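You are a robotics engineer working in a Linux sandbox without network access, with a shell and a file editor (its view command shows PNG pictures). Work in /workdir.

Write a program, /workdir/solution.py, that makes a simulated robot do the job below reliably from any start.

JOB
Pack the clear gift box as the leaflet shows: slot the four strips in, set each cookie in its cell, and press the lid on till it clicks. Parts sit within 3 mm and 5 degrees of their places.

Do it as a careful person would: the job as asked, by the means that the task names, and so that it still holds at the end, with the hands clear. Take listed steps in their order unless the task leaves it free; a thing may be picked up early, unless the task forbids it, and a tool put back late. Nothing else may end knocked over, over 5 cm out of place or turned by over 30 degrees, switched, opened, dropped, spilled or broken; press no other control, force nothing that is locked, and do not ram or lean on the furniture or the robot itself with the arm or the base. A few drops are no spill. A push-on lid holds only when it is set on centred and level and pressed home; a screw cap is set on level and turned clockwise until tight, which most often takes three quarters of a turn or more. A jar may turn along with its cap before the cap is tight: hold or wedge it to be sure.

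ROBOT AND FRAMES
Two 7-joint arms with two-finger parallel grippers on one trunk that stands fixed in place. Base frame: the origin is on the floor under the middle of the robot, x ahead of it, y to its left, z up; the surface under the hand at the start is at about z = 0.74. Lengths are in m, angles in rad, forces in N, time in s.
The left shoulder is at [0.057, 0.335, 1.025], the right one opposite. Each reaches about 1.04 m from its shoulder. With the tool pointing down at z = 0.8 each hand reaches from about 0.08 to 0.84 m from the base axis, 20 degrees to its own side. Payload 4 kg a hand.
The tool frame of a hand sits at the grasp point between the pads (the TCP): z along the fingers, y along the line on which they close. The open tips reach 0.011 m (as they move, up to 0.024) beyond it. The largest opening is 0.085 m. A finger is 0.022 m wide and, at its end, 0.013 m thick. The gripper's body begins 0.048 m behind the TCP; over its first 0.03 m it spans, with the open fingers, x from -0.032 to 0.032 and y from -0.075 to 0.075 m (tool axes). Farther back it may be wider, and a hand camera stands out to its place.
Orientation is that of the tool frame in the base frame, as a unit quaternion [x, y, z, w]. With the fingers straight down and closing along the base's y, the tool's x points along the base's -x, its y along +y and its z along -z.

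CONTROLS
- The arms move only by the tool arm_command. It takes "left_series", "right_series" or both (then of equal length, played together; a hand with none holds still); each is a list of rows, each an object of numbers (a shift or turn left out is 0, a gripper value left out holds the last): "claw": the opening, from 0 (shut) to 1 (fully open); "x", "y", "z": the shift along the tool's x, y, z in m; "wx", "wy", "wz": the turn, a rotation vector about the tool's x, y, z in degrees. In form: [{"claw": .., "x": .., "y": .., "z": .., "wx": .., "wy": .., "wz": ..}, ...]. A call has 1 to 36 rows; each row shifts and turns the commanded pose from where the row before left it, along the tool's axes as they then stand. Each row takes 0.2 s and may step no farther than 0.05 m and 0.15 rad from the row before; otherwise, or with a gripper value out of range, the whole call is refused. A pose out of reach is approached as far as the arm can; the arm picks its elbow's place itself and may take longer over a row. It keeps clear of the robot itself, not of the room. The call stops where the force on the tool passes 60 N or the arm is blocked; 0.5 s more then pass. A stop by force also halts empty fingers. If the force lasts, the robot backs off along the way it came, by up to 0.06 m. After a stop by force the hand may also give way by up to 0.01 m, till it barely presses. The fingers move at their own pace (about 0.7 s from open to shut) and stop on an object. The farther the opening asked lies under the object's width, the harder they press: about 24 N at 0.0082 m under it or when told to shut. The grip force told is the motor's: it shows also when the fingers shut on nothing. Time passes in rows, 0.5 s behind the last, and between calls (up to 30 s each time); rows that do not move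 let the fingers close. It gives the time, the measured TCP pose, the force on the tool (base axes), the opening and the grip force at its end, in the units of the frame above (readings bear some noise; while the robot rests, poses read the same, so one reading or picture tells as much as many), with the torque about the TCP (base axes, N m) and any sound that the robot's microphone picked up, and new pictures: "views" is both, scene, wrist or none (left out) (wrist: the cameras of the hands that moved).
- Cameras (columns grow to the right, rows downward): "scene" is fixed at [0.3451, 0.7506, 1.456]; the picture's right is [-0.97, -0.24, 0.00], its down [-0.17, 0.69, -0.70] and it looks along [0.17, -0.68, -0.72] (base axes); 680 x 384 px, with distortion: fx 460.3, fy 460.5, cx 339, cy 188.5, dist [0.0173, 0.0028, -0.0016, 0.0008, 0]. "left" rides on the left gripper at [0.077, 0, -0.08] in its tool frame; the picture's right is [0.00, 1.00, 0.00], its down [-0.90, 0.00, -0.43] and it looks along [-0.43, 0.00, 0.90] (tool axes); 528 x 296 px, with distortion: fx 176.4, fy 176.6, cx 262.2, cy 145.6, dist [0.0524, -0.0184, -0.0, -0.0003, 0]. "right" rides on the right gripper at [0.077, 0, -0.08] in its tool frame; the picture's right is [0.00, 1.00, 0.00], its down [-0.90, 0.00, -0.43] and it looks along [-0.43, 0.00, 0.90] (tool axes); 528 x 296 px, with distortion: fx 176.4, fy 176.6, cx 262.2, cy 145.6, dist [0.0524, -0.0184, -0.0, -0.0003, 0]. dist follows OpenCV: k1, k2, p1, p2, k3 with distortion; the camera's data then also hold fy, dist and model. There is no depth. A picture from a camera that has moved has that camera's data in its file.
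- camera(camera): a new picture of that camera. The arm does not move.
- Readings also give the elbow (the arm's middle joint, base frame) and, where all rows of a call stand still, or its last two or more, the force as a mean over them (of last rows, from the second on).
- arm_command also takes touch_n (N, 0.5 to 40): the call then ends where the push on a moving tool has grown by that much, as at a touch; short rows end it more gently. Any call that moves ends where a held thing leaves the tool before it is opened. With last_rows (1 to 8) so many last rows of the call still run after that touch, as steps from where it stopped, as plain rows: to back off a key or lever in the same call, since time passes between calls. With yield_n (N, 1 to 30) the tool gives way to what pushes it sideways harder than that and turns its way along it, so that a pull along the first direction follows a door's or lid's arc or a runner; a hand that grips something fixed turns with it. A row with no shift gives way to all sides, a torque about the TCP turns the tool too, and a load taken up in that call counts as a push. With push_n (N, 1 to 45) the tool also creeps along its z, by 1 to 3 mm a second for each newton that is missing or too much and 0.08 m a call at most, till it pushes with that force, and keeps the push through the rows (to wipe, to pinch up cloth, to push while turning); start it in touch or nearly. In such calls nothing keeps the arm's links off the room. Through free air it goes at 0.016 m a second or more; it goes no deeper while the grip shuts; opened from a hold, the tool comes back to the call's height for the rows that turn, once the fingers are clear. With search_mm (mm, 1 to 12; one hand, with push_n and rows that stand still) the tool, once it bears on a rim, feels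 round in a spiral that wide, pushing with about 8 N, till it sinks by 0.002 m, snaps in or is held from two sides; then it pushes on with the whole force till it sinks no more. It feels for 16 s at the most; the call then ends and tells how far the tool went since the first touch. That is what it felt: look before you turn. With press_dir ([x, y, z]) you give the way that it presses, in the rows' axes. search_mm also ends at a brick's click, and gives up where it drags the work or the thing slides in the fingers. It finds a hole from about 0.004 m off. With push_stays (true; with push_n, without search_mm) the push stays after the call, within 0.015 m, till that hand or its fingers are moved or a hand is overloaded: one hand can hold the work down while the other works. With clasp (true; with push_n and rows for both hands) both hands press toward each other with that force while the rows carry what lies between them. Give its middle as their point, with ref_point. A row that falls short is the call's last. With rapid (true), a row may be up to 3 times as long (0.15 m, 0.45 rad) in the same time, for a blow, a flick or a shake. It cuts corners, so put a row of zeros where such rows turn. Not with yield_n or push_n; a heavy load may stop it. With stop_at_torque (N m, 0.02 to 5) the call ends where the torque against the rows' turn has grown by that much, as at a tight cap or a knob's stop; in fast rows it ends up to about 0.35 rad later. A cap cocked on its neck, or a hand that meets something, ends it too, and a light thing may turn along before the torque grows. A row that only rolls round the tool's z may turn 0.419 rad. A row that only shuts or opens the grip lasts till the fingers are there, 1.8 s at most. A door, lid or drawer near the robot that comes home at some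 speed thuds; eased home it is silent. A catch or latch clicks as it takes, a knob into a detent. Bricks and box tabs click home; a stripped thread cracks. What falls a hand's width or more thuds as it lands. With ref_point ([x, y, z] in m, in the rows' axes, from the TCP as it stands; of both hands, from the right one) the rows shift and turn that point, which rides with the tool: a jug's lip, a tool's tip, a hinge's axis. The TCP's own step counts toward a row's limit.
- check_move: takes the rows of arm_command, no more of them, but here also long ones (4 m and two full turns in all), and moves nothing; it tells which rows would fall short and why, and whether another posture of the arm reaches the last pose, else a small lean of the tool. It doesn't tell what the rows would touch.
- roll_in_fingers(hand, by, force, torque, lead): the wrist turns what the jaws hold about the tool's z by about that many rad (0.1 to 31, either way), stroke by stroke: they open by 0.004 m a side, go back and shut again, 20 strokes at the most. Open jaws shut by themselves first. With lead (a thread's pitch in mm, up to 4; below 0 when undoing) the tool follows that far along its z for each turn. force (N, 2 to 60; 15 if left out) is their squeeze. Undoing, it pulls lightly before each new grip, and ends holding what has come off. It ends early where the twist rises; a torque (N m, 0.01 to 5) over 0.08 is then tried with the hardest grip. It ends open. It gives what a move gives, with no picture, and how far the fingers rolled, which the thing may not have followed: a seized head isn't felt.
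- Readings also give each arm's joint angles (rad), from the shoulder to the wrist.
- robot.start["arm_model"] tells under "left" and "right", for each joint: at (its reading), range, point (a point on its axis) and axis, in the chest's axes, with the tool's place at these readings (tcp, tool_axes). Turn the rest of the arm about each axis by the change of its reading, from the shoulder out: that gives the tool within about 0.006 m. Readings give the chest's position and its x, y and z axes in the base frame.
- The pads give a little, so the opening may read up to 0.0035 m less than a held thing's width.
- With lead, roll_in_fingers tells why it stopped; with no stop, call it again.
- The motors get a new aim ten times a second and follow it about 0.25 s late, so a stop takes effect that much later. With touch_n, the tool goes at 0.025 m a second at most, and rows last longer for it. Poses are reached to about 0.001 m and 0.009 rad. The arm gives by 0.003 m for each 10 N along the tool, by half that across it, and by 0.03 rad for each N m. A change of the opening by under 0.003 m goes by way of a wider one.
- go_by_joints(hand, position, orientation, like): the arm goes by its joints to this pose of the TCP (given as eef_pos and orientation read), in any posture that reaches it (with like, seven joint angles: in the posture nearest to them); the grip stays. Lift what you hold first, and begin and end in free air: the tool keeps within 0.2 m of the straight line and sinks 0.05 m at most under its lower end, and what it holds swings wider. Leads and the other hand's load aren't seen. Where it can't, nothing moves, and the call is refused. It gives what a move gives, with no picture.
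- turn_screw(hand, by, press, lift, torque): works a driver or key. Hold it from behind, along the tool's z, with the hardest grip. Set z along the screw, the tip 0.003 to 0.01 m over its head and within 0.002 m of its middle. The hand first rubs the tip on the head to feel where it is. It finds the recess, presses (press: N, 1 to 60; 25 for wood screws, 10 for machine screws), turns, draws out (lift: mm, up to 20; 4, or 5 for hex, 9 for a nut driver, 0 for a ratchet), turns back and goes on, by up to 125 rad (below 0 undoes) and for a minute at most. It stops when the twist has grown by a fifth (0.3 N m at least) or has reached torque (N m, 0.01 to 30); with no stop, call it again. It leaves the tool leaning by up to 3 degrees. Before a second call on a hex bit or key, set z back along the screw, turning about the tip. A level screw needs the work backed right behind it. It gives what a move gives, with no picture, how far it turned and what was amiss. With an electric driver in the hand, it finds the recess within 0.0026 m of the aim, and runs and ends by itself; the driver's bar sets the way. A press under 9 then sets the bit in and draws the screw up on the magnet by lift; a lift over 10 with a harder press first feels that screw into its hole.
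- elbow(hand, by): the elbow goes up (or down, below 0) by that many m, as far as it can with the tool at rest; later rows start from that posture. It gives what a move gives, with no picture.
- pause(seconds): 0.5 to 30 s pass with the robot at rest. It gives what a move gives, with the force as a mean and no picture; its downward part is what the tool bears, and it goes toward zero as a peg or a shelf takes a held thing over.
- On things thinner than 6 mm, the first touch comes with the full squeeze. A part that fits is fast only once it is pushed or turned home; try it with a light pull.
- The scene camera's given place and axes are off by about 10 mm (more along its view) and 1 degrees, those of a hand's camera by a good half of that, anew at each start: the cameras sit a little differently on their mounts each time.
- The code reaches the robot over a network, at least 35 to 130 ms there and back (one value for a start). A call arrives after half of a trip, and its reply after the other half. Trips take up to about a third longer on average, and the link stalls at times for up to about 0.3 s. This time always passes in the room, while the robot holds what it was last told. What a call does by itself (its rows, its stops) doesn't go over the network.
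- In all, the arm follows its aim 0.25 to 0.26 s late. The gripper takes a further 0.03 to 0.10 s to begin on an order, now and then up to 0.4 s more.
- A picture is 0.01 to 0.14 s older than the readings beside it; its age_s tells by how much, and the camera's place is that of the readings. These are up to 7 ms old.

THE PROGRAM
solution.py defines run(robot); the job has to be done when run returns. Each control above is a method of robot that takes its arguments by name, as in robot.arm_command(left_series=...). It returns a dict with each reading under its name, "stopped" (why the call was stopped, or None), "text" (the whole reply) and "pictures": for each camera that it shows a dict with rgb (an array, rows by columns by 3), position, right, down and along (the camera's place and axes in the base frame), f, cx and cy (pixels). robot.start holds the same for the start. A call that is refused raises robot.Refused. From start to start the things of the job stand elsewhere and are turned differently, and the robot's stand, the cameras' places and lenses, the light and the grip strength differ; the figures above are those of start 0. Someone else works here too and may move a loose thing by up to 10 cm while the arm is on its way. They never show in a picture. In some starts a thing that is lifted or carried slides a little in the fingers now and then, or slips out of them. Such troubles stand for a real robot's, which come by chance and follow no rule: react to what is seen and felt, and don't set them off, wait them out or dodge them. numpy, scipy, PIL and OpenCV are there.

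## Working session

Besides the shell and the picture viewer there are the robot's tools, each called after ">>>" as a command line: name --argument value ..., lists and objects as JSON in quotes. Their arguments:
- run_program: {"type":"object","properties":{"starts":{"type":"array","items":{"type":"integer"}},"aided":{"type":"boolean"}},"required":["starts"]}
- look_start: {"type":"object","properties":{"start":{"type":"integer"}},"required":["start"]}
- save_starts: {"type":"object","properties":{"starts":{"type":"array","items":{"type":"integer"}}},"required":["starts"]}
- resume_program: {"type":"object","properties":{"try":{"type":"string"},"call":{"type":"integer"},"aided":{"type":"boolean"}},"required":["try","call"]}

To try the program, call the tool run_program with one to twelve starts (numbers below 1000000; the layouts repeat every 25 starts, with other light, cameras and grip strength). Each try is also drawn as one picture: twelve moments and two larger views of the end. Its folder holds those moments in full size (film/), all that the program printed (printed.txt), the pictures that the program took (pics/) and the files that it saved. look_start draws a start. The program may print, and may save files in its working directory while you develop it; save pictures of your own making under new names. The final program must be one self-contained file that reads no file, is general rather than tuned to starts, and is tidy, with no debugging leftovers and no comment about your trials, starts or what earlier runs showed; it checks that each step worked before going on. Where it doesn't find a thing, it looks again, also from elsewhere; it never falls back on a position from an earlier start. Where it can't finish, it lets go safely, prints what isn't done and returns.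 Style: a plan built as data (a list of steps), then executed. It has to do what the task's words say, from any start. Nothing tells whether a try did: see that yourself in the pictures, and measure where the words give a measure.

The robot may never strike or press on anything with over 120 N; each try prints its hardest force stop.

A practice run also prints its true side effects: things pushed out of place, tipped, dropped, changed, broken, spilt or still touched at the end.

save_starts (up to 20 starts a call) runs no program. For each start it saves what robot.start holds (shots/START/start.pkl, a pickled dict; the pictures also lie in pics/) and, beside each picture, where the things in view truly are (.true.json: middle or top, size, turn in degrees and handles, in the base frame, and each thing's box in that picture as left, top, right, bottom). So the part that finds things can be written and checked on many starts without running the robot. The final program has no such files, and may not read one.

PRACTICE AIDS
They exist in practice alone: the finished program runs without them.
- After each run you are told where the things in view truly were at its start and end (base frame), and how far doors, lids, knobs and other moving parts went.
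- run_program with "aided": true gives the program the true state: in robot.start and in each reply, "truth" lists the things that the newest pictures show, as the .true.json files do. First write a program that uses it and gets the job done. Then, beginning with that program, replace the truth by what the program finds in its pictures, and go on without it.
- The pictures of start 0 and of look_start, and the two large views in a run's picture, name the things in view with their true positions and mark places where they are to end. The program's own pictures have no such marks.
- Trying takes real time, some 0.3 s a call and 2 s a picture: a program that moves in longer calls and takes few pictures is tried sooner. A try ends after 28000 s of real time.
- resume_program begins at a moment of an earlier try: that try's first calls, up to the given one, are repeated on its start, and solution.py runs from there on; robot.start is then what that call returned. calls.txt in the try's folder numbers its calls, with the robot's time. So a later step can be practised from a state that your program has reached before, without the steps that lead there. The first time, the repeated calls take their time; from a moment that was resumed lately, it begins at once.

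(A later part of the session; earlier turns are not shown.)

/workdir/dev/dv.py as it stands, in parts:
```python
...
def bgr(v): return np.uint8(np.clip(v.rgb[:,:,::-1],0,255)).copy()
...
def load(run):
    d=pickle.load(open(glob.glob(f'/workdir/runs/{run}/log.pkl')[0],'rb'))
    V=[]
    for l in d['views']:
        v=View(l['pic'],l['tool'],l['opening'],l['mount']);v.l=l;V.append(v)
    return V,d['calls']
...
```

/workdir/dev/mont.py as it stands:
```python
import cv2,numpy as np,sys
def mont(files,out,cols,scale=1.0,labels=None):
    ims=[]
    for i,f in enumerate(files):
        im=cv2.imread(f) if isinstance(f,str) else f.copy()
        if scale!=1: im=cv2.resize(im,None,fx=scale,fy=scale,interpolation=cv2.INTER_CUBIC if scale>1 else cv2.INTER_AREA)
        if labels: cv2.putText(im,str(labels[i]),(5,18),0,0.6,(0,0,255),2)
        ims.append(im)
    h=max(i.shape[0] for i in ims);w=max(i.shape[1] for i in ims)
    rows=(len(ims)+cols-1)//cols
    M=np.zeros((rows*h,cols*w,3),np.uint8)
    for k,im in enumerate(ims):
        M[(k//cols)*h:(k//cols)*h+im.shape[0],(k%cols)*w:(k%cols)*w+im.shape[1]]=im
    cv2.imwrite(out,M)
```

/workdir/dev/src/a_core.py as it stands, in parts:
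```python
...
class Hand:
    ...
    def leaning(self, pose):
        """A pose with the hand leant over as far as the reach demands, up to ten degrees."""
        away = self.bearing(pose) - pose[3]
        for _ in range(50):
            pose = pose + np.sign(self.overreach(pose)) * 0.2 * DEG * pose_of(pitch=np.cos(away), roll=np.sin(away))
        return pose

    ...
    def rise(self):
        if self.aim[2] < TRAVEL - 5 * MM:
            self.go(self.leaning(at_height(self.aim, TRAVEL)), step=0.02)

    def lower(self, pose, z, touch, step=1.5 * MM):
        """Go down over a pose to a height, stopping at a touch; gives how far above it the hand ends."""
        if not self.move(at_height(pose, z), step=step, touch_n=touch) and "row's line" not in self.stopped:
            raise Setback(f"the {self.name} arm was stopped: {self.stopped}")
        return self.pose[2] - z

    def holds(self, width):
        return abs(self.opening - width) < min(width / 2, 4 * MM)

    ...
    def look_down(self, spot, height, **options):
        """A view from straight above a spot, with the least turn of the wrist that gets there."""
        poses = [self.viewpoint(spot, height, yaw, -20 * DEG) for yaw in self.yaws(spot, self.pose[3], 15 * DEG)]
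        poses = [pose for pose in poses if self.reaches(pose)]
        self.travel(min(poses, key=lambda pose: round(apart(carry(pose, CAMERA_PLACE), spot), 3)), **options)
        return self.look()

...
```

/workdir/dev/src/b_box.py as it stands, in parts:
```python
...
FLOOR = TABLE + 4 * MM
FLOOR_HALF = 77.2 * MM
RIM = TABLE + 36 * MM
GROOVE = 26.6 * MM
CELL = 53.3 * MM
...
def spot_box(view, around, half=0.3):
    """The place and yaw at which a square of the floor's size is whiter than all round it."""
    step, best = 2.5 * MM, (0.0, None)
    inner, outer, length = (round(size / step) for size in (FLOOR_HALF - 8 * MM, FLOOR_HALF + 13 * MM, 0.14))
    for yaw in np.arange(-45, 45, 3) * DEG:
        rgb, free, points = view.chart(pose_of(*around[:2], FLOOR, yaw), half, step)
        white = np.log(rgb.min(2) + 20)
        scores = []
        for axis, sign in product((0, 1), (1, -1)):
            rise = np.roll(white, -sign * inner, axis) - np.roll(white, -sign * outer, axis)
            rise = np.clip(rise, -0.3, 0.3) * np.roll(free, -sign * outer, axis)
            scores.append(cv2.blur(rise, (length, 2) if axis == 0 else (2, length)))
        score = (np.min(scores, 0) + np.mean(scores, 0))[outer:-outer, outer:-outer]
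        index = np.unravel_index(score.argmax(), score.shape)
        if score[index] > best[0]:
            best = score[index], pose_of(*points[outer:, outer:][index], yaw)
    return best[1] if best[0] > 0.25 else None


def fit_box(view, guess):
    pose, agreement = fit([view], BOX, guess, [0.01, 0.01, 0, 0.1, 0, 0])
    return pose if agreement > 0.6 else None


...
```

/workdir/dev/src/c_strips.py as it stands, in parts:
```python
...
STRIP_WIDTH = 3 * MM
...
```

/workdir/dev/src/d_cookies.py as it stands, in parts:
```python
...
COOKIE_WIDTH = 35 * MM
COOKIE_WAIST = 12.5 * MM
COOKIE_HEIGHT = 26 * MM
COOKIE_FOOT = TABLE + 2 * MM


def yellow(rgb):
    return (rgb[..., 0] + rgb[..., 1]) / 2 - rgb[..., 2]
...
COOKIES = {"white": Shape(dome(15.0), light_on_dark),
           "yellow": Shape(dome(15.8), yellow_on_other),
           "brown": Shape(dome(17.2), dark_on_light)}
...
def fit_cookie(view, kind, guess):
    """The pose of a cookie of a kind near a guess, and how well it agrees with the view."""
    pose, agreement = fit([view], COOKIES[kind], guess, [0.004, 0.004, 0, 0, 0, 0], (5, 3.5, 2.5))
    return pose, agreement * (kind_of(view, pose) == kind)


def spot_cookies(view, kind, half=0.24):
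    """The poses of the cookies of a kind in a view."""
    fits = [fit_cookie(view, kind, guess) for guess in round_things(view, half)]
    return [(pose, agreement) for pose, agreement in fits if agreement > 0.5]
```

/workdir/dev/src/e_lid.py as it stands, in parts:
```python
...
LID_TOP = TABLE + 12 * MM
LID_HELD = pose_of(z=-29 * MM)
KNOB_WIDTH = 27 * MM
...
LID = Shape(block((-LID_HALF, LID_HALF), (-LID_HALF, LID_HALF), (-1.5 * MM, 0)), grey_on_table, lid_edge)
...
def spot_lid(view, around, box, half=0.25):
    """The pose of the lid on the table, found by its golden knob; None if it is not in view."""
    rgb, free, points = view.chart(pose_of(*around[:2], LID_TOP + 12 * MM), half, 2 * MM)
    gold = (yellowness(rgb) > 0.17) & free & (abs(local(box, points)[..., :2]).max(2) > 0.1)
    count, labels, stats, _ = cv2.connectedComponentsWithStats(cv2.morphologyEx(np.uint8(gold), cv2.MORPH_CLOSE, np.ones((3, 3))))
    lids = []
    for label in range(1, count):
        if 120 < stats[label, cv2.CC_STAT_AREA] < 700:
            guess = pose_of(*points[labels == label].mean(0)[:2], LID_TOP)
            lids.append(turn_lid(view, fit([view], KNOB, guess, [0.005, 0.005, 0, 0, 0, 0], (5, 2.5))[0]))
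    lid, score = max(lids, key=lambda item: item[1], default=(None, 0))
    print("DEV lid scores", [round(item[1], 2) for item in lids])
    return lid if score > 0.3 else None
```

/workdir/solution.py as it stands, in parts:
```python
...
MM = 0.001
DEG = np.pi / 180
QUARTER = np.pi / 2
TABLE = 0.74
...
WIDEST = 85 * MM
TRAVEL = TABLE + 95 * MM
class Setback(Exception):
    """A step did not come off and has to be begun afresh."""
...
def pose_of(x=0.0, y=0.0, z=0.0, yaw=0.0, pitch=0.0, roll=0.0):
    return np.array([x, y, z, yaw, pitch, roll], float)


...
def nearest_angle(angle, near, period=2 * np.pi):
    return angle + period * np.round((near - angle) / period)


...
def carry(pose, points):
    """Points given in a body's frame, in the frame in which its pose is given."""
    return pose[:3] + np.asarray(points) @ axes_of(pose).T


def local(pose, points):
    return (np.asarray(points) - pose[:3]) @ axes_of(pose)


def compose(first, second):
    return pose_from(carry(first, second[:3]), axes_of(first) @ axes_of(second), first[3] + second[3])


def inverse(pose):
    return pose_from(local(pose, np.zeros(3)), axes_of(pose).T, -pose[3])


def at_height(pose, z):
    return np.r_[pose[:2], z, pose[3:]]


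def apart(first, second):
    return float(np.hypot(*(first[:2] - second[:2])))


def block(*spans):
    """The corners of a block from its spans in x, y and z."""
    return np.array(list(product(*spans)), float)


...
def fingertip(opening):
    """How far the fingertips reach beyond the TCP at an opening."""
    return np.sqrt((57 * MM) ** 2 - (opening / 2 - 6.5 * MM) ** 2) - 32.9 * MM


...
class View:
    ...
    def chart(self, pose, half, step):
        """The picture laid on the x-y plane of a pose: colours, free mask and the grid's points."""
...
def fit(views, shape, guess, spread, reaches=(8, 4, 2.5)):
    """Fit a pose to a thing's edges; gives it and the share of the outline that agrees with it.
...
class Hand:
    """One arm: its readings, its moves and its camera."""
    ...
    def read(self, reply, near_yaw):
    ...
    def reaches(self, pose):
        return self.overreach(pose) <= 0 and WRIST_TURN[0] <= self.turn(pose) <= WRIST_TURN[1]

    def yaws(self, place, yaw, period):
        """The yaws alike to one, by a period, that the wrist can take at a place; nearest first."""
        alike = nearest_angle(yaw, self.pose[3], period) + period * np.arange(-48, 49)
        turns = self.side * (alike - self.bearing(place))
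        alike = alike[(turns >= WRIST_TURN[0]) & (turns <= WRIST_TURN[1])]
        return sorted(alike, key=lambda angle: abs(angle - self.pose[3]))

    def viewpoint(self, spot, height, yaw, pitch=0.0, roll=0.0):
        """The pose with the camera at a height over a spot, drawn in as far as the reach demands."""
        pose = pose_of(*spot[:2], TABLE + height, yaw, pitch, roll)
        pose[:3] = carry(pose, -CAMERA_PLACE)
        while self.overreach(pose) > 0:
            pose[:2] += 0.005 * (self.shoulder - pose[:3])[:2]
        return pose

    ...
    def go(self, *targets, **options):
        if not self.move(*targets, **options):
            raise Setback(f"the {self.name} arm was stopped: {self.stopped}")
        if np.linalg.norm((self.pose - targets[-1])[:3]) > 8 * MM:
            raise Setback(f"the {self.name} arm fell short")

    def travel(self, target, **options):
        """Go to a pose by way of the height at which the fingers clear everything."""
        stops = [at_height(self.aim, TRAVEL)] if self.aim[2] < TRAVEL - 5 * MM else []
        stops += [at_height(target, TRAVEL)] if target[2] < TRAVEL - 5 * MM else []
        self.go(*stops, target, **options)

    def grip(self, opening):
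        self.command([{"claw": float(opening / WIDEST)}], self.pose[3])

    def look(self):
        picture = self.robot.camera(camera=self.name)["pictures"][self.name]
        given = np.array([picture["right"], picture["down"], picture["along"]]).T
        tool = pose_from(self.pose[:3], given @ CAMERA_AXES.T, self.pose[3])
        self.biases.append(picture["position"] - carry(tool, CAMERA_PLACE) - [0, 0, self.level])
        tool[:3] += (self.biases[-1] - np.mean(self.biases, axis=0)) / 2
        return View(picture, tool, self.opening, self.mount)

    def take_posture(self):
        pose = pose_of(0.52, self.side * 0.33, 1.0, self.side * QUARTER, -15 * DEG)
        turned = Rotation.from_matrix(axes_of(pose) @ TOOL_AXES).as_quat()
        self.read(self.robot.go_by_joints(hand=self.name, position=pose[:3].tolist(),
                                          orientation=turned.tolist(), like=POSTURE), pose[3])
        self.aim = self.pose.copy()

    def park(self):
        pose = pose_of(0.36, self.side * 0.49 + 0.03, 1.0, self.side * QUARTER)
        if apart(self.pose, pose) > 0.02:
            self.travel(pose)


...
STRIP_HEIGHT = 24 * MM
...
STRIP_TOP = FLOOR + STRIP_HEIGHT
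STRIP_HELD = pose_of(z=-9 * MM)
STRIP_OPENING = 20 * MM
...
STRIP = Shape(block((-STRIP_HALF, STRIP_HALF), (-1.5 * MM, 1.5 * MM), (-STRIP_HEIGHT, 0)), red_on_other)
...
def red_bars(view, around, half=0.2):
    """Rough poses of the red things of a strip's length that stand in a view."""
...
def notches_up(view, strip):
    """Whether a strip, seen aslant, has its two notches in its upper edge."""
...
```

```bash
cd /workdir/dev; python - <<'EOF'
s=open('src/d_cookies.py').read()
s=s.replace('''    return [(pose, agreement) for pose, agreement in fits if agreement > 0.5]
''','''    return [pose for pose, agreement in fits if agreement > 0.6]


def pinch_point(pitch):
    """Where a cookie's waist lies in the hand: close to the tips, and to their lower corner."""
    return np.array([-9 * MM * np.sin(pitch), 0, 3 * MM - fingertip(COOKIE_WIDTH)])


def pinch_pose(place, yaw, pitch, held=None):
    """The hand's pose that brings a cookie's waist to a place."""
    pose = pose_of(*place[:3], yaw, pitch)
    return np.r_[carry(pose, -(pinch_point(pitch) if held is None else held)), pose[3:]]


def pinch_yaws(hand, place, pitch):
    """The yaws with which a hand at a pitch reaches a cookie on the table, and gets there."""
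    def reached(yaw):
        return all(hand.reaches(pinch_pose([*place[:2], TABLE + z], yaw, pitch)) for z in (COOKIE_WAIST, 70 * MM))
    return list(filter(reached, hand.yaws(place, 0.0, 7.5 * DEG)))


def least_pitch(hand, *places):
    """The smallest pitch with which a hand has a choice of yaws at all of some places."""
    return next((pitch for pitch in PINCH_PITCHES if all(len(pinch_yaws(hand, place, pitch)) > 4 for place in places)), -np.inf)


def clutter(view, cookie, yaw):
    """How many edges there are where the open fingers would come down beside a cookie."""
    rgb, free, _ = view.chart(pose_of(*cookie[:2], TABLE + 10 * MM, yaw), 44 * MM, 2 * MM)
    shade = np.log(rgb + 25)
    edges = np.hypot(*(np.linalg.norm(np.gradient(shade, axis=axis), axis=2) for axis in (0, 1))) * free
    return np.clip(edges[14:31, np.r_[:11, 34:45]] - 0.04, 0, 0.15).mean()


def release_pose(box, seat, yaw, pitch, held):
    """The lowest pose over a cell in which the opening fingers stay clear of strips and walls."""
    pose = pinch_pose(seat, yaw, pitch, held)
    tip = -fingertip(COOKIE_WIDTH)
    fingers = carry(pose, block((-11 * MM, 11 * MM), (-35 * MM, 35 * MM), (tip, tip + 10 * MM)))
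    inside = abs(local(box, fingers)[:, :2]).max() < FLOOR_HALF - MM
    return at_height(pose, pose[2] + (STRIP_TOP if inside else RIM) + 2 * MM - fingers[:, 2].min())
''')
s=s.replace("COOKIE_FOOT = TABLE + 2 * MM\n","COOKIE_FOOT = TABLE + 2 * MM\nCOOKIE_OPENING = 50 * MM\nPINCH_PITCHES = np.arange(0, -41, -4) * DEG\n")
open('src/d_cookies.py','w').write(s)
s=open('src/b_box.py').read()
s=s.replace('''def fit_box(view, guess):''','''def in_box(box, places, margin=10 * MM):
    return abs(local(box, places)[..., :2]).max(-1) < FLOOR_HALF + margin


def fit_box(view, guess):''')
s=s.replace('''    return best[1] if best[0] > 0.25 else None
''','''    return fit_box(view, best[1]) if best[0] > 0.25 else None
''')
s=s.replace('''    return pose if agreement > 0.6 else None
''','''    print("DEV box", np.round((pose - guess)[:4] * 1000, 1), round(agreement, 2))
    return pose if agreement > 0.6 else None
''')
open('src/b_box.py','w').write(s)
s=open('src/e_lid.py').read()
s=s.replace('''    print("DEV lid scores", [round(item[1], 2) for item in lids])\n''','').replace("score > 0.3","score > 0.5")
s=s.replace("free & (abs(local(box, points)[..., :2]).max(2) > 0.1)","free & ~in_box(box, points)")
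open('src/e_lid.py','w').write(s)
EOF
cat > src/f_packer.py <<'EOF'
# ---------------------------------------------------------------- the work

LOOKOUTS = [np.array(spot) for spot in product((0.38, 0.64), (-0.22, -0.02, 0.18, 0.38))]
MIDDLE = np.mean(LOOKOUTS, axis=0)


def f(p): return np.r_[(p[:3]*1000).round(1),(p[3:]/DEG).round(1)]  # DEV


class Packer:
    """The steps of the job, and what has been seen of the table so far."""

    def __init__(self, robot):
        self.left, self.right = Hand(robot, "left"), Hand(robot, "right")
        self.hand = self.left
        self.box = self.rack = self.lid = MIDDLE
        self.sightings = {kind: [] for kind in COOKIES}
        self.source = None
        self.held = None

    def use(self, hand):
        """Make a hand the working one, with the other out of its way."""
        if hand is not self.hand:
            self.hand.park()
            self.hand = hand
        return hand

    def search(self, name, last, spot):
        """Look where a thing was last seen, then from the lookouts round about, until it is spotted."""
        for place in [last] + sorted(LOOKOUTS, key=lambda lookout: apart(lookout, last)):
            found = spot(self.hand.look_down(place, 0.3), place)
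            if found is not None:
                return found
        raise Setback(f"no {name} was found")

    def take(self, name, grasp, width):
        """Come down on a thing and close the fingers on it."""
        hand = self.hand
        if hand.lower(grasp, grasp[2], touch=3, step=4 * MM) > 5 * MM:
            raise Setback(f"the fingers met something beside the {name}")
        hand.grip(0)
        print("DEV take", name, f(hand.pose - grasp), hand.opening, hand.force)
        if not hand.holds(width):
            raise Setback(f"the {name} was not between the fingers")
        self.source = hand.aim.copy()

    def release(self, opening):
        self.source = None
        self.hand.grip(opening)
        self.hand.rise()

    def back_off(self):
        """After a setback: open the fingers unless they carry something, and get clear."""
        hand = self.hand
        if self.source is None or hand.opening < STRIP_WIDTH / 2:
            self.release(min(hand.opening + 10 * MM, WIDEST))
        hand.rise()

    def withdraw(self):
        """Put back whatever is still held, and take the hands away."""
        if self.source is not None:
            self.hand.travel(at_height(self.source, TRAVEL))
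            self.hand.lower(self.source, self.source[2], touch=3, step=4 * MM)
            self.release(self.hand.opening + 10 * MM)
        self.hand.park()

    # ------------------------------------------------------------ the box

    def take_postures(self):
        for hand in (self.right, self.left):
            hand.take_posture()
            hand.grip(WIDEST)
            hand.park()

    def find_box(self):
        box = self.search("box", self.box, spot_box)
        box[3] = nearest_angle(box[3], self.box[3] if len(self.box) > 3 else 0.0, QUARTER)
        self.box = box

    def calibrate(self, name):
        self.use(getattr(self, name))
        self.find_box()
        if not calibrate(self.hand, self.box):
            raise Setback("the views of the box disagree")

    def see_box(self, yaw=None):
        """Measure the box's pose afresh; gives the view."""
        hand = self.hand
        for _ in range(3):
            if yaw is None:
                view = hand.look_down(self.box, 0.22)
            else:
                hand.travel(hand.viewpoint(carry(pose_of(*self.box[:3], yaw), [-0.045, 0, 0]), 0.21, yaw))
                view = hand.look()
            box = fit_box(view, self.box)
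            if box is not None:
                self.box = box
                return view
            self.find_box()
        raise Setback("the box could not be measured")

    # ------------------------------------------------------------ strips

    def loose_strips(self, view, around):
        strips = [strip for strip in red_bars(view, around) if not in_box(self.box, strip[:3])]
        return sorted(strips, key=lambda strip: apart(strip, self.hand.shoulder))

    def find_strip(self, up):
        hand = self.hand
        self.rack = self.search("strip", self.rack, lambda *seen: next(iter(self.loose_strips(*seen)), None))
        for back in (0.07, 0.10, 0.05):
            bearing = hand.bearing(self.rack)
            yaw = max(nearest_angle(self.rack[3] + QUARTER, bearing, np.pi), bearing + 10 * DEG)
            hand.travel(hand.viewpoint(carry(pose_of(*self.rack[:3], yaw), [-back, 0, 0]), 0.2, yaw, 12 * DEG), opening=WIDEST)
            view = hand.look()
            for strip in self.loose_strips(view, self.rack):
                if notches_up(view, strip) == up:
                    return strip
        raise Setback("no strip has its notches the right way")

    def pick_strip(self, up):
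        hand = self.hand
        strip = self.find_strip(up)
        strip[3] = hand.yaws(strip, strip[3], np.pi)[0]
        hand.travel(hand.leaning(compose(strip, pose_of(z=32 * MM))), opening=STRIP_OPENING)
        strip, agreement = fit([hand.look()], STRIP, strip, [0.005, 0.005, 0, 0.05, 0, 0], (10, 5, 2.5))
        print("DEV strip", f(strip), round(agreement, 2))
        if agreement < 0.5:
            raise Setback("the strip is no longer where it was seen")
        self.take("strip", hand.leaning(compose(strip, inverse(STRIP_HELD))), STRIP_WIDTH)
        hand.rise()

    def strip_in_hand(self, view):
        strip, agreement = fit([view], STRIP, compose(view.tool, STRIP_HELD), [0.005, 0.002, 0, 0.02, 0, 0], (10, 5, 2.5))
        held = compose(inverse(view.tool), strip)
        print("DEV held", f(held), round(agreement, 2))
        if not self.hand.holds(STRIP_WIDTH):
            raise Setback("the strip has slipped out")
        return held

    def slot_strip(self, up, turn, side):
        """Slot a strip with its notches up or down into the grooves on one side of the box's middle."""
        hand = self.use(self.left)
        if self.source is None:
            self.pick_strip(up)
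        yaw = hand.yaws(self.box, self.box[3] + turn, np.pi)[0]
        for shift in np.array([0, 0, 0.8, -0.8, 1.6, -1.6]) * MM:
            held = self.strip_in_hand(self.see_box(yaw))
            seat = compose(compose(self.box, pose_of(yaw=turn)), pose_of(shift, side * GROOVE, STRIP_HEIGHT))
            seat[3] = nearest_angle(seat[3], yaw, np.pi)
            home = compose(seat, inverse(held))
            entry = home[2] + RIM - FLOOR
            hand.go(at_height(home, entry + 3 * MM), step=0.02)
            view = hand.look()
            self.strip_in_hand(view); fit_box(view, self.box)  # DEV
            gap = hand.lower(home, entry - 5 * MM, touch=2, step=MM)
            print("DEV entry", f(hand.pose - home), hand.stopped is not None)
            if not hand.stopped:
                gap = hand.lower(home, home[2] - 3 * MM, touch=4) - 3 * MM
                print("DEV home", f(hand.pose - home), hand.force)
                if gap < 2 * MM:
                    self.release(14 * MM)
                    return
            hand.rise()
        raise Setback("the strip does not go into its grooves")

    # ------------------------------------------------------------ cookies

    def survey_cookies(self, kind):
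        """Look over the table from the right hand's side on, until cookies of a kind are sighted."""
        for spots in ([spot for spot in LOOKOUTS if spot[1] < 0.1], [spot for spot in LOOKOUTS if spot[1] > 0.1]):
            hand = self.use(self.right if spots[0][1] < 0.1 else self.left)
            for spot in spots:
                view = hand.look_down(spot, 0.3, opening=WIDEST)
                for name, known in self.sightings.items():
                    for cookie in spot_cookies(view, name):
                        if not in_box(self.box, cookie[:3]) and all(apart(cookie, other) > 0.025 for other in known):
                            known.append(cookie)
            print("DEV sightings", {k: [f(c)[:2].round().tolist() for c in v] for k, v in self.sightings.items()})
            if self.sightings[kind]:
                return

    def find_cookie(self, kind, seat):
        """Bring the better hand over a cookie of a kind; gives the cookie's pose and the view of it."""
        known = self.sightings[kind]
        if not known:
            self.survey_cookies(kind)
        while known:
            cookie = known.pop(int(np.argmin([apart(cookie, seat) for cookie in known])))
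            hand = self.use(max((self.left, self.right), key=lambda h: (least_pitch(h, cookie, seat), h is self.hand)))
            for _ in range(3):
                view = hand.look_down(cookie, 0.2, opening=COOKIE_OPENING)
                near = [other for other in spot_cookies(view, kind, 0.15) if not in_box(self.box, other[:3])]
                if not near:
                    break
                cookie, agreement = fit_cookie(view, kind, min(near, key=lambda other: apart(other, view.eye)))
                print("DEV cookie", kind, hand.name, f(cookie)[:2], round(agreement, 2))
                if apart(cookie, view.eye) < 0.015 and agreement > 0.7:
                    known[:] = [other for other in known if apart(other, cookie) > 0.025]
                    return cookie, view
        raise Setback(f"no {kind} cookie was found")

    def pick_cookie(self, kind, seat):
        cookie, view = self.find_cookie(kind, seat)
        hand = self.hand
        least = least_pitch(hand, cookie, seat)
        choices = [(clutter(view, cookie, yaw) - 0.02 * pitch + 0.001 * abs(yaw - hand.pose[3]), yaw, pitch)
                   for pitch in PINCH_PITCHES[PINCH_PITCHES <= least][:3] if np.isfinite(least)
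                   for yaw in pinch_yaws(hand, cookie, pitch)]
        if not choices:
            raise Setback(f"the {kind} cookie is out of reach")
        _, yaw, pitch = min(choices)
        waist = at_height(cookie, TABLE + COOKIE_WAIST)[:3]
        grasp = pinch_pose(waist, yaw, pitch)
        self.sightings[kind].append(cookie)
        hand.travel(at_height(grasp, grasp[2] + 35 * MM))
        again, agreement = fit_cookie(hand.look(), kind, cookie)
        print("DEV hover", round(pitch / DEG), round(min(choices)[0], 3), f(again - cookie)[:2], round(agreement, 2))
        if agreement < 0.4 or apart(again, cookie) > 5 * MM:
            raise Setback(f"the {kind} cookie is no longer where it was seen")
        self.take(f"{kind} cookie", grasp, COOKIE_WIDTH)
        self.sightings[kind].pop()
        self.held = local(hand.pose, waist) * [1, 0, 1]
        hand.look()  # DEV
        hand.rise()

    def set_cookie(self, kind, cell):
        """Set a cookie of a kind into a cell of the box."""
        def seat():
            return compose(self.box, pose_of(*np.array(cell) * CELL))

        if self.source is None:
            self.pick_cookie(kind, seat())
        hand, pitch = self.hand, self.source[4]
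        poses = [release_pose(self.box, seat(), yaw, pitch, self.held) for yaw in pinch_yaws(hand, seat(), pitch)]
        if not poses:
            raise Setback("the cell is out of reach")
        pose = min(poses, key=lambda pose: pose[2] + 0.001 * abs(pose[3] - hand.pose[3]))
        hand.travel(at_height(pose, pose[2] + 22 * MM), step=0.025)
        view = hand.look()
        fit_box(view, self.box)  # DEV
        if not hand.holds(COOKIE_WIDTH):
            raise Setback("the cookie has slipped out")
        gap = hand.lower(pose, pose[2], touch=3, step=4 * MM)
        print("DEV drop", cell, round((pose[2] - FLOOR) * 1000), f(hand.pose - pose), hand.stopped is not None)
        if gap > 4 * MM:
            raise Setback("the cookie met something over its cell")
        self.release(42 * MM)
        view = self.see_box()
        cookie, agreement = fit_cookie(view, kind, seat())
        print("DEV landed", f(compose(inverse(seat()), cookie))[:2], round(agreement, 2))

    # ------------------------------------------------------------ the lid

    def pick_lid(self):
        hand = self.hand
        lid = self.lid = self.search("lid", self.lid, lambda view, around: spot_lid(view, around, self.box))
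        lid[3] = hand.yaws(lid, lid[3], QUARTER)[0]
        hand.travel(hand.viewpoint(carry(lid, [-0.04, 0, 0]), 0.2, lid[3]), opening=45 * MM)
        lid = fit([hand.look()], LID, lid, [0.005, 0.005, 0, 0.05, 0, 0])[0]
        hand.travel(compose(lid, pose_of(z=0.06)))
        lid, agreement = fit([hand.look()], LID, lid, [0.005, 0.005, 0, 0.05, 0, 0])
        print("DEV lid", f(lid), round(agreement, 2))
        if agreement < 0.5:
            raise Setback("the lid is no longer where it was seen")
        self.take("lid", compose(lid, inverse(LID_HELD)), KNOB_WIDTH)
        self.lid_in_hand(hand.look())  # DEV
        hand.rise()

    def lid_in_hand(self, view):
        lid, agreement = fit([view], LID, compose(view.tool, LID_HELD), [0.005, 0.002, 0.003, 0.03, 0.03, 0])
        held = compose(inverse(view.tool), lid)
        print("DEV held", f(held), round(agreement, 2))
        if not self.hand.holds(KNOB_WIDTH):
            raise Setback("the lid has slipped out")
        return held

    def press_lid(self):
        """Set the lid on the box and press until it clicks."""
        hand = self.use(self.left)
        if self.source is None:
            self.see_box()
            self.pick_lid()
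        yaw = hand.yaws(self.box, self.box[3], QUARTER)[0]
        hand.travel(pose_of(*self.box[:2], TRAVEL, yaw), step=0.025)
        view = hand.look()
        held = self.lid_in_hand(view)
        fit_box(view, self.box)  # DEV
        home = compose(pose_of(*self.box[:2], LID_HOME, yaw), inverse(held))
        hand.go(at_height(home, home[2] + 13 * MM), step=0.01)
        self.lid_in_hand(hand.look())  # DEV
        gap = hand.lower(home, home[2] - 3 * MM, touch=3, step=MM) - 3 * MM
        print("DEV lid touch", f(hand.pose - home), hand.reply.get("heard"))
        if gap > 4.5 * MM:
            raise Setback("the lid rests on the rim")
        for force in (14, 22, 32):
            hand.lower(home, hand.aim[2] - 20 * MM, touch=force, step=MM)
            print("DEV lid press", force, f(hand.pose - home), hand.force, hand.reply.get("heard"))
            if hand.reply.get("heard"):
                self.release(45 * MM)
                hand.look()  # DEV
                return
        raise Setback("the lid does not click")


EOF
cat > src/g_plan.py <<'EOF'
# ---------------------------------------------------------------- the plan

@dataclass
class Step:
    title: str
    action: Callable
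    arguments: tuple = ()


EDGE_CELLS = [(1, 0), (0, 1), (-1, 0), (0, -1)]
CORNER_CELLS = [(1, 1), (-1, 1), (1, -1), (-1, -1)]
ATTEMPTS = 5

PLAN = [
    Step("bring the arms into posture", Packer.take_postures),
    *(Step(f"measure the {name} camera on the box", Packer.calibrate, (name,)) for name in ("right", "left")),
    *(Step(f"slot in the {name} strip, notches up", Packer.slot_strip, (True, QUARTER, side))
      for name, side in (("near", 1), ("far", -1))),
    *(Step(f"slot in the {name} strip, notches down", Packer.slot_strip, (False, 0.0, side))
      for name, side in (("left", 1), ("right", -1))),
    Step("set the white cookie in the middle", Packer.set_cookie, ("white", (0, 0))),
    *(Step(f"set a yellow cookie in cell {cell}", Packer.set_cookie, ("yellow", cell)) for cell in EDGE_CELLS),
    *(Step(f"set a brown cookie in cell {cell}", Packer.set_cookie, ("brown", cell)) for cell in CORNER_CELLS),
    Step("press the lid on", Packer.press_lid),
]


def carry_out(packer, step, failures):
    """Do one step, beginning it afresh after each setback; False if it cannot be done."""
    for attempt in range(ATTEMPTS):
        try:
            if attempt:
                packer.back_off()
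            step.action(packer, *step.arguments)
            return True
        except failures as failure:
            print(f"{step.title}: {failure}")
    return False


def run(robot):
    packer, failures, steps = Packer(robot), (Setback, robot.Refused), list(PLAN)
    while steps and carry_out(packer, steps[0], failures):
        print("DEV done", steps[0].title)
        steps.pop(0)
    carry_out(packer, Step("take the hands away", Packer.withdraw), failures)
    print("Not done: " + "; ".join(step.title for step in steps) if steps else "The box is packed and shut.")
EOF
sed -i 's/^LID_HELD = /LID_HOME = RIM + 3 * MM\nLID_HELD = /' src/e_lid.py
cat > wrap.py <<'EOF'


# ---- development wrapper: logs every call and view
import pickle as _pickle, traceback as _traceback, builtins as _b
np.set_printoptions(precision=4, suppress=True, linewidth=200)
_run = run
_VIEWS, _CALLS, _LINES = [], [], []
def print(*a):
    line = " ".join(map(str, a))
    _LINES.append(f"{len(_CALLS):3d} " + line.replace("DEV ", ""))
    if not line.startswith("DEV"):
        _b.print(len(_CALLS), line[:150])
_look = Hand.look
def _logged_look(self):
    view = _look(self)
    rep = _CALLS[-1][2]
    _VIEWS.append(dict(n=len(_CALLS), hand=self.name, tool=view.tool.copy(), opening=view.opening, mount=view.mount.copy(),
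                       pic=rep["pictures"][self.name], truth=rep.get("truth"),
                       where=[f.name for f in _traceback.extract_stack()[-6:-1]]))
    return view
Hand.look = _logged_look
class _Robot:
    def __init__(self, robot):
        self._robot, self.start, self.Refused = robot, robot.start, robot.Refused
    def __getattr__(self, name):
        def call(**kw):
            rep = getattr(self._robot, name)(**kw)
            _CALLS.append((name, kw, rep))
            if rep.get("heard"): print("DEV HEARD", rep["heard"])
            return rep
        return call
def run(robot):
    try:
        _run(_Robot(robot))
    finally:
        open("dev.txt", "w").write("\n".join(_LINES) + "\n")
        _pickle.dump(dict(views=_VIEWS, calls=[(n, k, {a: b for a, b in r.items() if a != "pictures"}) for n, k, r in _CALLS]), open("log.pkl", "wb"))
EOF
cat src/*.py wrap.py > ../solution.py; python -m pyflakes ../solution.py 2>/dev/null; python -c "import ast;ast.parse(open('../solution.py').read())"
```

```text
(no output)
```

>>> run_program --starts '[0,2]' --aided true

```text
start 0: the program ran to its end; ended at 689 s after 339 calls; force stops 0; side effects: none; picture: runs/018_start0/film.png
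truly, at the start (base frame, m): clear gift box middle [0.453, 0.119, 0.758], turned -87.0 degrees; red divider strip middle [0.632, 0.225, 0.76], turned -72.0 degrees; red divider strip middle [0.664, 0.235, 0.76], turned -72.0 degrees; red divider strip middle [0.695, 0.245, 0.76], turned -72.0 degrees; red divider strip middle [0.727, 0.255, 0.76], turned -72.0 degrees; white sugar cookie middle [0.371, -0.147, 0.753], turned -7.0 degrees; yellow pineapple cookie middle [0.556, -0.184, 0.753], turned 94.0 degrees; yellow pineapple cookie middle [0.568, -0.008, 0.757], turned -157.0 degrees; yellow pineapple cookie middle [0.686, 0.074, 0.753], turned -41.0 degrees; yellow pineapple cookie middle [0.622, 0.092, 0.753], turned 75.0 degrees; brown cocoa cookie middle [0.447, -0.039, 0.757], turned 90.0 degrees; brown cocoa cookie middle [0.435, -0.188, 0.753], turned -86.0 degrees; brown cocoa cookie middle [0.692, -0.021, 0.757], turned 144.0 degrees; brown cocoa cookie middle [0.78, -0.119, 0.753], turned -171.0 degrees; clear square lid middle [0.495, 0.342, 0.76], turned 2.0 degrees; blue grooved ring middle [0.533, -0.281, 0.765], turned -90.0 degrees
truly, at the end (base frame, m): clear gift box middle [0.454, 0.118, 0.758], turned -87.0 degrees; red divider strip middle [0.481, 0.12, 0.756], turned -87.0 degrees; red divider strip middle [0.428, 0.117, 0.756], turned -87.0 degrees; red divider strip middle [0.453, 0.145, 0.756], turned 3.0 degrees; red divider strip middle [0.456, 0.092, 0.756], turned 3.0 degrees; white sugar cookie middle [0.455, 0.119, 0.757], turned -8.0 degrees; yellow pineapple cookie middle [0.458, 0.066, 0.757], turned 88.0 degrees; yellow pineapple cookie middle [0.452, 0.172, 0.757], turned -79.0 degrees; yellow pineapple cookie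 middle [0.402, 0.116, 0.757], turned -40.0 degrees; yellow pineapple cookie middle [0.508, 0.122, 0.757], turned 65.0 degrees; brown cocoa cookie middle [0.505, 0.174, 0.757], turned 92.0 degrees; brown cocoa cookie middle [0.51, 0.068, 0.757], turned -83.0 degrees; brown cocoa cookie middle [0.399, 0.172, 0.757], turned 146.0 degrees; brown cocoa cookie middle [0.404, 0.063, 0.757], turned -174.0 degrees; clear square lid middle [0.454, 0.118, 0.787], turned 3.0 degrees; green dotted ring middle [0.447, -0.453, 0.765], turned -90.0 degrees
84 slot in the far strip, notches up: no strip has its notches the right way
339 The box is packed and shut.

start 2: the program ran to its end; ended at 343 s after 172 calls; force stops 0; side effects: none; picture: runs/018_start2/film.png
truly, at the start (base frame, m): clear gift box middle [0.426, 0.082, 0.758], turned -98.0 degrees; red divider strip middle [0.557, 0.163, 0.76], turned -98.0 degrees; red divider strip middle [0.59, 0.158, 0.76], turned -98.0 degrees; red divider strip middle [0.623, 0.154, 0.76], turned -98.0 degrees; red divider strip middle [0.655, 0.15, 0.76], turned -98.0 degrees; white sugar cookie middle [0.494, -0.134, 0.757], turned -116.0 degrees; yellow pineapple cookie middle [0.553, 0.038, 0.753], turned -177.0 degrees; yellow pineapple cookie middle [0.372, -0.233, 0.753], turned 81.0 degrees; yellow pineapple cookie middle [0.768, -0.179, 0.753], turned -115.0 degrees; yellow pineapple cookie middle [0.549, -0.234, 0.753], turned -146.0 degrees; brown cocoa cookie middle [0.368, -0.091, 0.757], turned 46.0 degrees; brown cocoa cookie middle [0.415, -0.153, 0.757], turned 81.0 degrees; brown cocoa cookie middle [0.635, -0.248, 0.753], turned -65.0 degrees; brown cocoa cookie middle [0.651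, 0.015, 0.753], turned -38.0 degrees; clear square lid middle [0.419, 0.302, 0.76], turned 5.0 degrees; yellow fluted disc middle [0.397, -0.331, 0.761], turned -90.0 degrees
truly, at the end (base frame, m): clear gift box middle [0.427, 0.082, 0.758], turned -98.0 degrees; red divider strip middle [0.401, 0.086, 0.756], turned -98.0 degrees; red divider strip middle [0.454, 0.078, 0.756], turned -98.0 degrees; red divider strip middle [0.621, 0.154, 0.76], turned -98.0 degrees; red divider strip middle [0.654, 0.15, 0.76], turned -98.0 degrees; white sugar cookie middle [0.494, -0.134, 0.757], turned -116.0 degrees; yellow pineapple cookie middle [0.553, 0.038, 0.753], turned -177.0 degrees; yellow pineapple cookie middle [0.372, -0.233, 0.753], turned 81.0 degrees; yellow pineapple cookie middle [0.768, -0.179, 0.753], turned -115.0 degrees; yellow pineapple cookie middle [0.549, -0.234, 0.753], turned -146.0 degrees; brown cocoa cookie middle [0.368, -0.091, 0.757], turned 46.0 degrees; brown cocoa cookie middle [0.415, -0.153, 0.757], turned 81.0 degrees; brown cocoa cookie middle [0.635, -0.248, 0.753], turned -65.0 degrees; brown cocoa cookie middle [0.651, 0.015, 0.753], turned -38.0 degrees; clear square lid middle [0.419, 0.302, 0.76], turned 5.0 degrees; green dotted ring middle [0.397, -0.503, 0.765], turned -90.0 degrees
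95 slot in the left strip, notches down: no strip was found
114 slot in the left strip, notches down: no strip was found
133 slot in the left strip, notches down: no strip was found
152 slot in the left strip, notches down: no strip was found
171 slot in the left strip, notches down: no strip was found
172 Not done: slot in the left strip, notches down; slot in the right strip, notches down; set the white cookie in the middle; set a yellow cookie in cell
```

```bash
cd /workdir/dev; cut -c1-140 ../runs/018_start0/dev.txt | grep -v " done " | tr -s ' ' | tail -n +5 | awk '{printf "%s | ", $0} END {print ""}' | fold -w 4000
```

```text
 29 box [-2.2 -1.2 0. 70.2] 1.0 |  43 calib left [452.4 118.6 743.7 57.5 -0. 0. ] [ -3. -1.7 -3.1 -1. 4.3 -13. ] 1.0 |  57 strip [663.3 235.1 772. 107.8 -0. 0. ] 0.98 |  59 take strip [ 0.4 -0.1 -0.2 -0.1 0.1 -0.1] 0.0028 [0. 0.8 0.5] |  62 box [ 2.9 -4.7 0. -13.4] 0.99 |  62 held [ 0. 0.4 -9. 0. -0. 0. ] 0.76 |  64 held [-0.2 0.3 -9. -0.1 -0. -0. ] 0.98 |  64 box [ 0. 0.9 0. -1. ] 1.0 |  65 entry [-1.1 -0.7 30.4 0.2 -0.1 -0.1] True |  68 box [-0.1 -0.1 0. 1.1] 0.99 |  68 held [-0. 0.4 -9. 0. 0. 0. ] 0.79 |  70 held [-0. 0.4 -9. -0. -0. 0. ] 0.81 |  70 box [ 0.2 0.6 0. -1.3] 0.98 |  71 entry [ 0.2 -0.5 27.3 0. 0.1 -0.1] False |  72 home [ 0.1 0.1 -0.1 0. 0.1 -0.1] [-0.1 0.7 2.1] |  84 slot in the far strip, notches up: no strip has its notches the right way |  95 strip [631.6 225. 772. 107.6 -0. 0. ] 0.98 |  97 take strip [-0.4 0.4 -0.4 0.1 0.1 -0.2] 0.0029 [0. 0.1 0.3] | 100 box [ 0. -0.2 0. -1.2] 0.99 | 100 held [-0.6 0.5 -9. -0.1 -0. 0. ] 0.84 | 102 held [-0.7 0.4 -9. -0.1 0. 0. ] 0.82 | 102 box [-0.4 1.5 0. -0.4] 1.0 | 103 entry [-0.3 -0.3 29.8 -0.1 -0. -0.2] True | 106 box [ 0.2 -0.1 0. -0.6] 0.98 | 106 held [-0.6 0.5 -9. -0.1 -0. 0.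 ] 0.85 | 108 held [-0.7 0.4 -9. -0.1 -0. -0. ] 0.83 | 108 box [-1.2 2.8 0. -0.1] 1.0 | 109 entry [ 0.5 -0.8 30.1 0.1 -0.1 -0.1] True | 112 box [-0. -0.4 0. 0.1] 0.99 | 112 held [-0.6 0.5 -9. -0. -0. 0. ] 0.87 | 114 held [-0.7 0.4 -9. -0.1 0. 0. ] 0.82 | 114 box [-0.4 2.2 0. -0.8] 1.0 | 115 entry [-0.4 0.1 26.7 0.1 -0. -0.2] False | 116 home [ 0.6 0.1 -0.9 0.1 0.1 -0.1] [-0.2 0.1 0.8] | 126 strip [693.7 244.7 772. 107.5 -0. 0. ] 0.98 | 128 take strip [-0.4 -0.4 1.2 -0.1 0.1 0.1] 0.003 [0.6 0.3 0. ] | 131 box [0.9 0.1 0. 0.2] 0.99 | 131 held [ 0.7 0.6 -9. 0.1 -0. 0. ] 0.85 | 133 held [ 0.5 0.4 -9. -0. -0. -0. ] 0.8 | 133 box [-0.3 -0.3 0. 2.3] 0.88 | 134 entry [-0.6 -0.2 27.3 -0.3 0. 0.1] False | 135 home [-0.5 0.3 1.1 -0.3 0. 0.2] [0.5 0. 0.5] | 145 strip [724.3 254.5 772. 107.3 -0. 0. ] 0.98 | 147 take strip [-1.2 -0.4 -0.2 -0.1 -0.2 0. ] 0.0027 [-0.3 0.6 0.7] | 150 box [-0.3 0.9 0. -6.2] 0.96 | 150 held [ 0.3 0.8 -9. 0.1 -0. 0. ] 0.82 | 152 held [ 0.2 0.8 -9. 0.3 -0. -0. ] 0.86 | 152 box [-0.5 0.1 0. 0.4] 0.8 | 153 entry [-0.4 -0.9 27.2 -0.1 -0. -0.1] False | 154 home [ 0.5 -0.3 -0.1 -0.1 -0. -0.1] [ 1.2 -0.2 1.4] | 165 sightings {'white': [[370.0, -148.0]], 'yellow': [[554.0, -184.0], [569.0, -8.0], [622.0, 91.0], [685.0, 73.0]], 'brown': [[434.0, -188. | 167 cookie white right [ 370.6 -147.8] 0.95 | 169 hover 0 0.004 [0.2 0.3] 0.82 | 171 take white cookie [ 0.5 0.4 0.7 0.1 -0.1 -0.1] 0.0351 [ 0.3 -0.4 0.1] | 175 box [-0. 0.7 0. -4.5] 0.9 | 176 drop (0, 0) 49 [ 0.7 0.5 0.1 0.1 -0.1 -0.1] False | 180 box [ 0. 0.4 0. -2.4] 0.99 | 180 landed [ 0.4 -0.8] 0.72 | 182 cookie yellow right [622.2 91.6] 1.0 | 184 hover 0 0.003 [1. 0.4] 0.87 | 186 take yellow cookie [ 0.4 1.3 0.3 0.2 -0.2 0.2] 0.0343 [-0.5 0.2 0.2] | 190 box [-0.2 0.3 0. 0. ] 0.92 | 191 drop (1, 0) 49 [ 0.5 1.1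 1. 0.1 -0.1 -0.1] False | 195 box [-0.1 0.2 0. -0.2] 0.97 | 195 landed [1.1 0.4] 1.0 | 197 cookie yellow right [567.7 -7.9] 1.0 | 199 hover 0 0.009 [-1.1 -0.3] 0.78 | 201 take yellow cookie [-0.2 0.7 0.2 0.3 -0.2 -0.1] 0.0349 [0.2 0.8 0.1] | 205 box [ 0.5 0.1 0. 10.1] 0.86 | 206 drop (0, 1) 49 [ 0.5 -0.4 0.5 -0.2 -0.3 -0. ] False | 210 box [-0. -0.3 0. 0.6] 0.95 | 210 landed [0.2 0.8] 0.91 | 213 cookie yellow left [685.9 73.7] 1.0 | 215 hover 0 0.002 [-0.9 0. ] 0.8 | 217 take yellow cookie [ 0.7 0.1 0.4 -0.1 0.2 -0. ] 0.0353 [ 0.3 -1. 0.1] | 221 box [ 0.1 0.2 0. -2.2] 0.7 | 222 drop (-1, 0) 49 [ 1.1 -0.6 0.6 -0.1 0.2 -0. ] False | 226 box [ 0. -0.1 0. 0.7] 0.9 | 226 landed [0.3 0. ] 0.89 | 229 cookie yellow right [ 556. -184.1] 1.0 | 231 hover 0 0.002 [-1.4 2.5] 0.65 | 233 take yellow cookie [-0.5 0.3 -0.4 -0. 0. 0.2] 0.0346 [ 0.4 0.3 -0.4] | 237 box [ 0.3 -0.3 0. -0.2] 0.8 | 238 drop (0, -1) 49 [ 0.7 -0. 0.7 0.1 -0. 0. ] False | 242 box [ 0.2 -0. 0. -1.2] 0.89 | 242 landed [ 1.2 -0. ] 0.89 | 244 cookie brown right [446.9 -38.5
] 1.0 | 246 hover 0 0.001 [ 0.5 -0.3] 0.82 | 248 take brown cookie [-0.2 -0.1 -0.2 0.2 -0.1 0.1] 0.0356 [-0.6 -0.5 -0.2] | 252 box [-0.6 -0.4 0. -3.8] 0.66 | 253 drop (1, 1) 57 [-0.2 0.1 0.3 0.2 -0. 0.1] False | 257 box [-0.2 0.2 0. 0.4] 0.92 | 257 landed [ 0. -0.3] 1.0 | 259 cookie brown right [692.1 -20.4] 1.0 | 260 short [ 8.4 -29.6 29.4] | 262 hover 0 0.028 [ 0.5 -0.1] 0.75 | 264 take brown cookie [ 0.8 0.2 0.7 -0.2 -0.1 -0.1] 0.035 [-0.7 0.1 0.7] | 268 box [13.2 0. 0. 1.8] 0.58 | 269 drop (-1, 1) 57 [ 1.1 1.2 0.7 -0.2 -0.1 -0.1] False | 273 box [-0.2 -0.2 0. 2.9] 0.75 | 273 landed [1.3 2.5] 1.0 | 275 cookie brown right [ 434.8 -188.3] 1.0 | 277 hover 0 0.001 [-2. 0.4] 0.91 | 279 take brown cookie [-0.7 1. 0.2 -0.1 0.2 -0.1] 0.0342 [ 0.2 -0.2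 0.4] | 283 box [ 1.3 0.7 0. -4.2] 0.39 | 284 drop (1, -1) 57 [ 0.6 0.6 0.6 -0.1 -0.1 0.1] False | 288 box [0.3 0. 0. 0.7] 0.73 | 288 landed [ 0.2 -0.5] 0.0 | 290 cookie brown right [ 779.5 -119.2] 1.0 | 292 hover -8 0.004 [1.2 0.4] 0.89 | 294 take brown cookie [ 0.1 -0. -0.4 -0. -0.1 -0.2] 0.0342 [-0.1 -0.2 -0.1] | 298 box [-0.5 0.5 0. -5.1] 0.48 | 299 drop (-1, -1) 58 [-0.2 0. -0.1 -0. -0.1 -0.2] False | 303 box [ 0.5 0.3 0. -5.8] 0.85 | 303 landed [ 1.3 -0.2] 0.0 | 306 box [-0.2 -0.8 0. 3.7] 0.82 | 324 lid [494.5 342.1 752. 91.8 -0. 0. ] 1.0 | 326 take lid [-0.5 0.2 0.1 0.1 0.1 0.1] 0.027 [0.1 0.1 1.1] | 327 held [ -0.3 0.2 -29.5 -0. 0.2 0. ] 1.0 | 330 held [ -0.4 0.3 -29.4 -0. 0.2 -0. ] 0.91 | 330 box [-0.6 5.3 0. 0.3] 0.33 | 332 held [ -0.4 0.3 -29.4 -0. 0.2 0. ] 0.94 | 333 lid touch [ 0.3 -0.4 1.1 -0.1 -0.2 -0.2] None | 334 lid press 14 [ 0.1 -0.5 1. -0.1 -0.2 0. ] [-0.7 0. 2. ] None | 335 HEARD snap | 335 lid press 22 [ 0.4 -0.2 -0.3 -0.1 -0.2 -0.2] [-1.4 0.1 0.8] snap | 339 The box is packed and shut. | 
```

```bash
cd /workdir/dev; python - <<'EOF'
from dv import *
V,C=load('018_start2')
ims=[];lab=[]
for v in V:
    if 76<=v.l['n']<=84: ims.append(bgr(v));lab.append(v.l['n']);print(v.l['n'],v.l['where'])
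V,C=load('018_start0')
for v in V:
    if 76<=v.l['n']<=84: ims.append(bgr(v));lab.append(v.l['n']);print(v.l['n'],v.l['where'])
mont(ims,'m1.png',3,1,lab)
EOF
```

```text
79 ['slot_strip', 'pick_strip', 'find_strip', 'search', 'look_down']
81 ['slot_strip', 'pick_strip', 'find_strip', 'search', 'look_down']
83 ['slot_strip', 'pick_strip', 'find_strip', 'search', 'look_down']
76 ['slot_strip', 'pick_strip', 'find_strip', 'search', 'look_down']
78 ['slot_strip', 'pick_strip', 'find_strip', 'search', 'look_down']
80 ['run', 'carry_out', 'slot_strip', 'pick_strip', 'find_strip']
82 ['run', 'carry_out', 'slot_strip', 'pick_strip', 'find_strip']
84 ['run', 'carry_out', 'slot_strip', 'pick_strip', 'find_strip']
```

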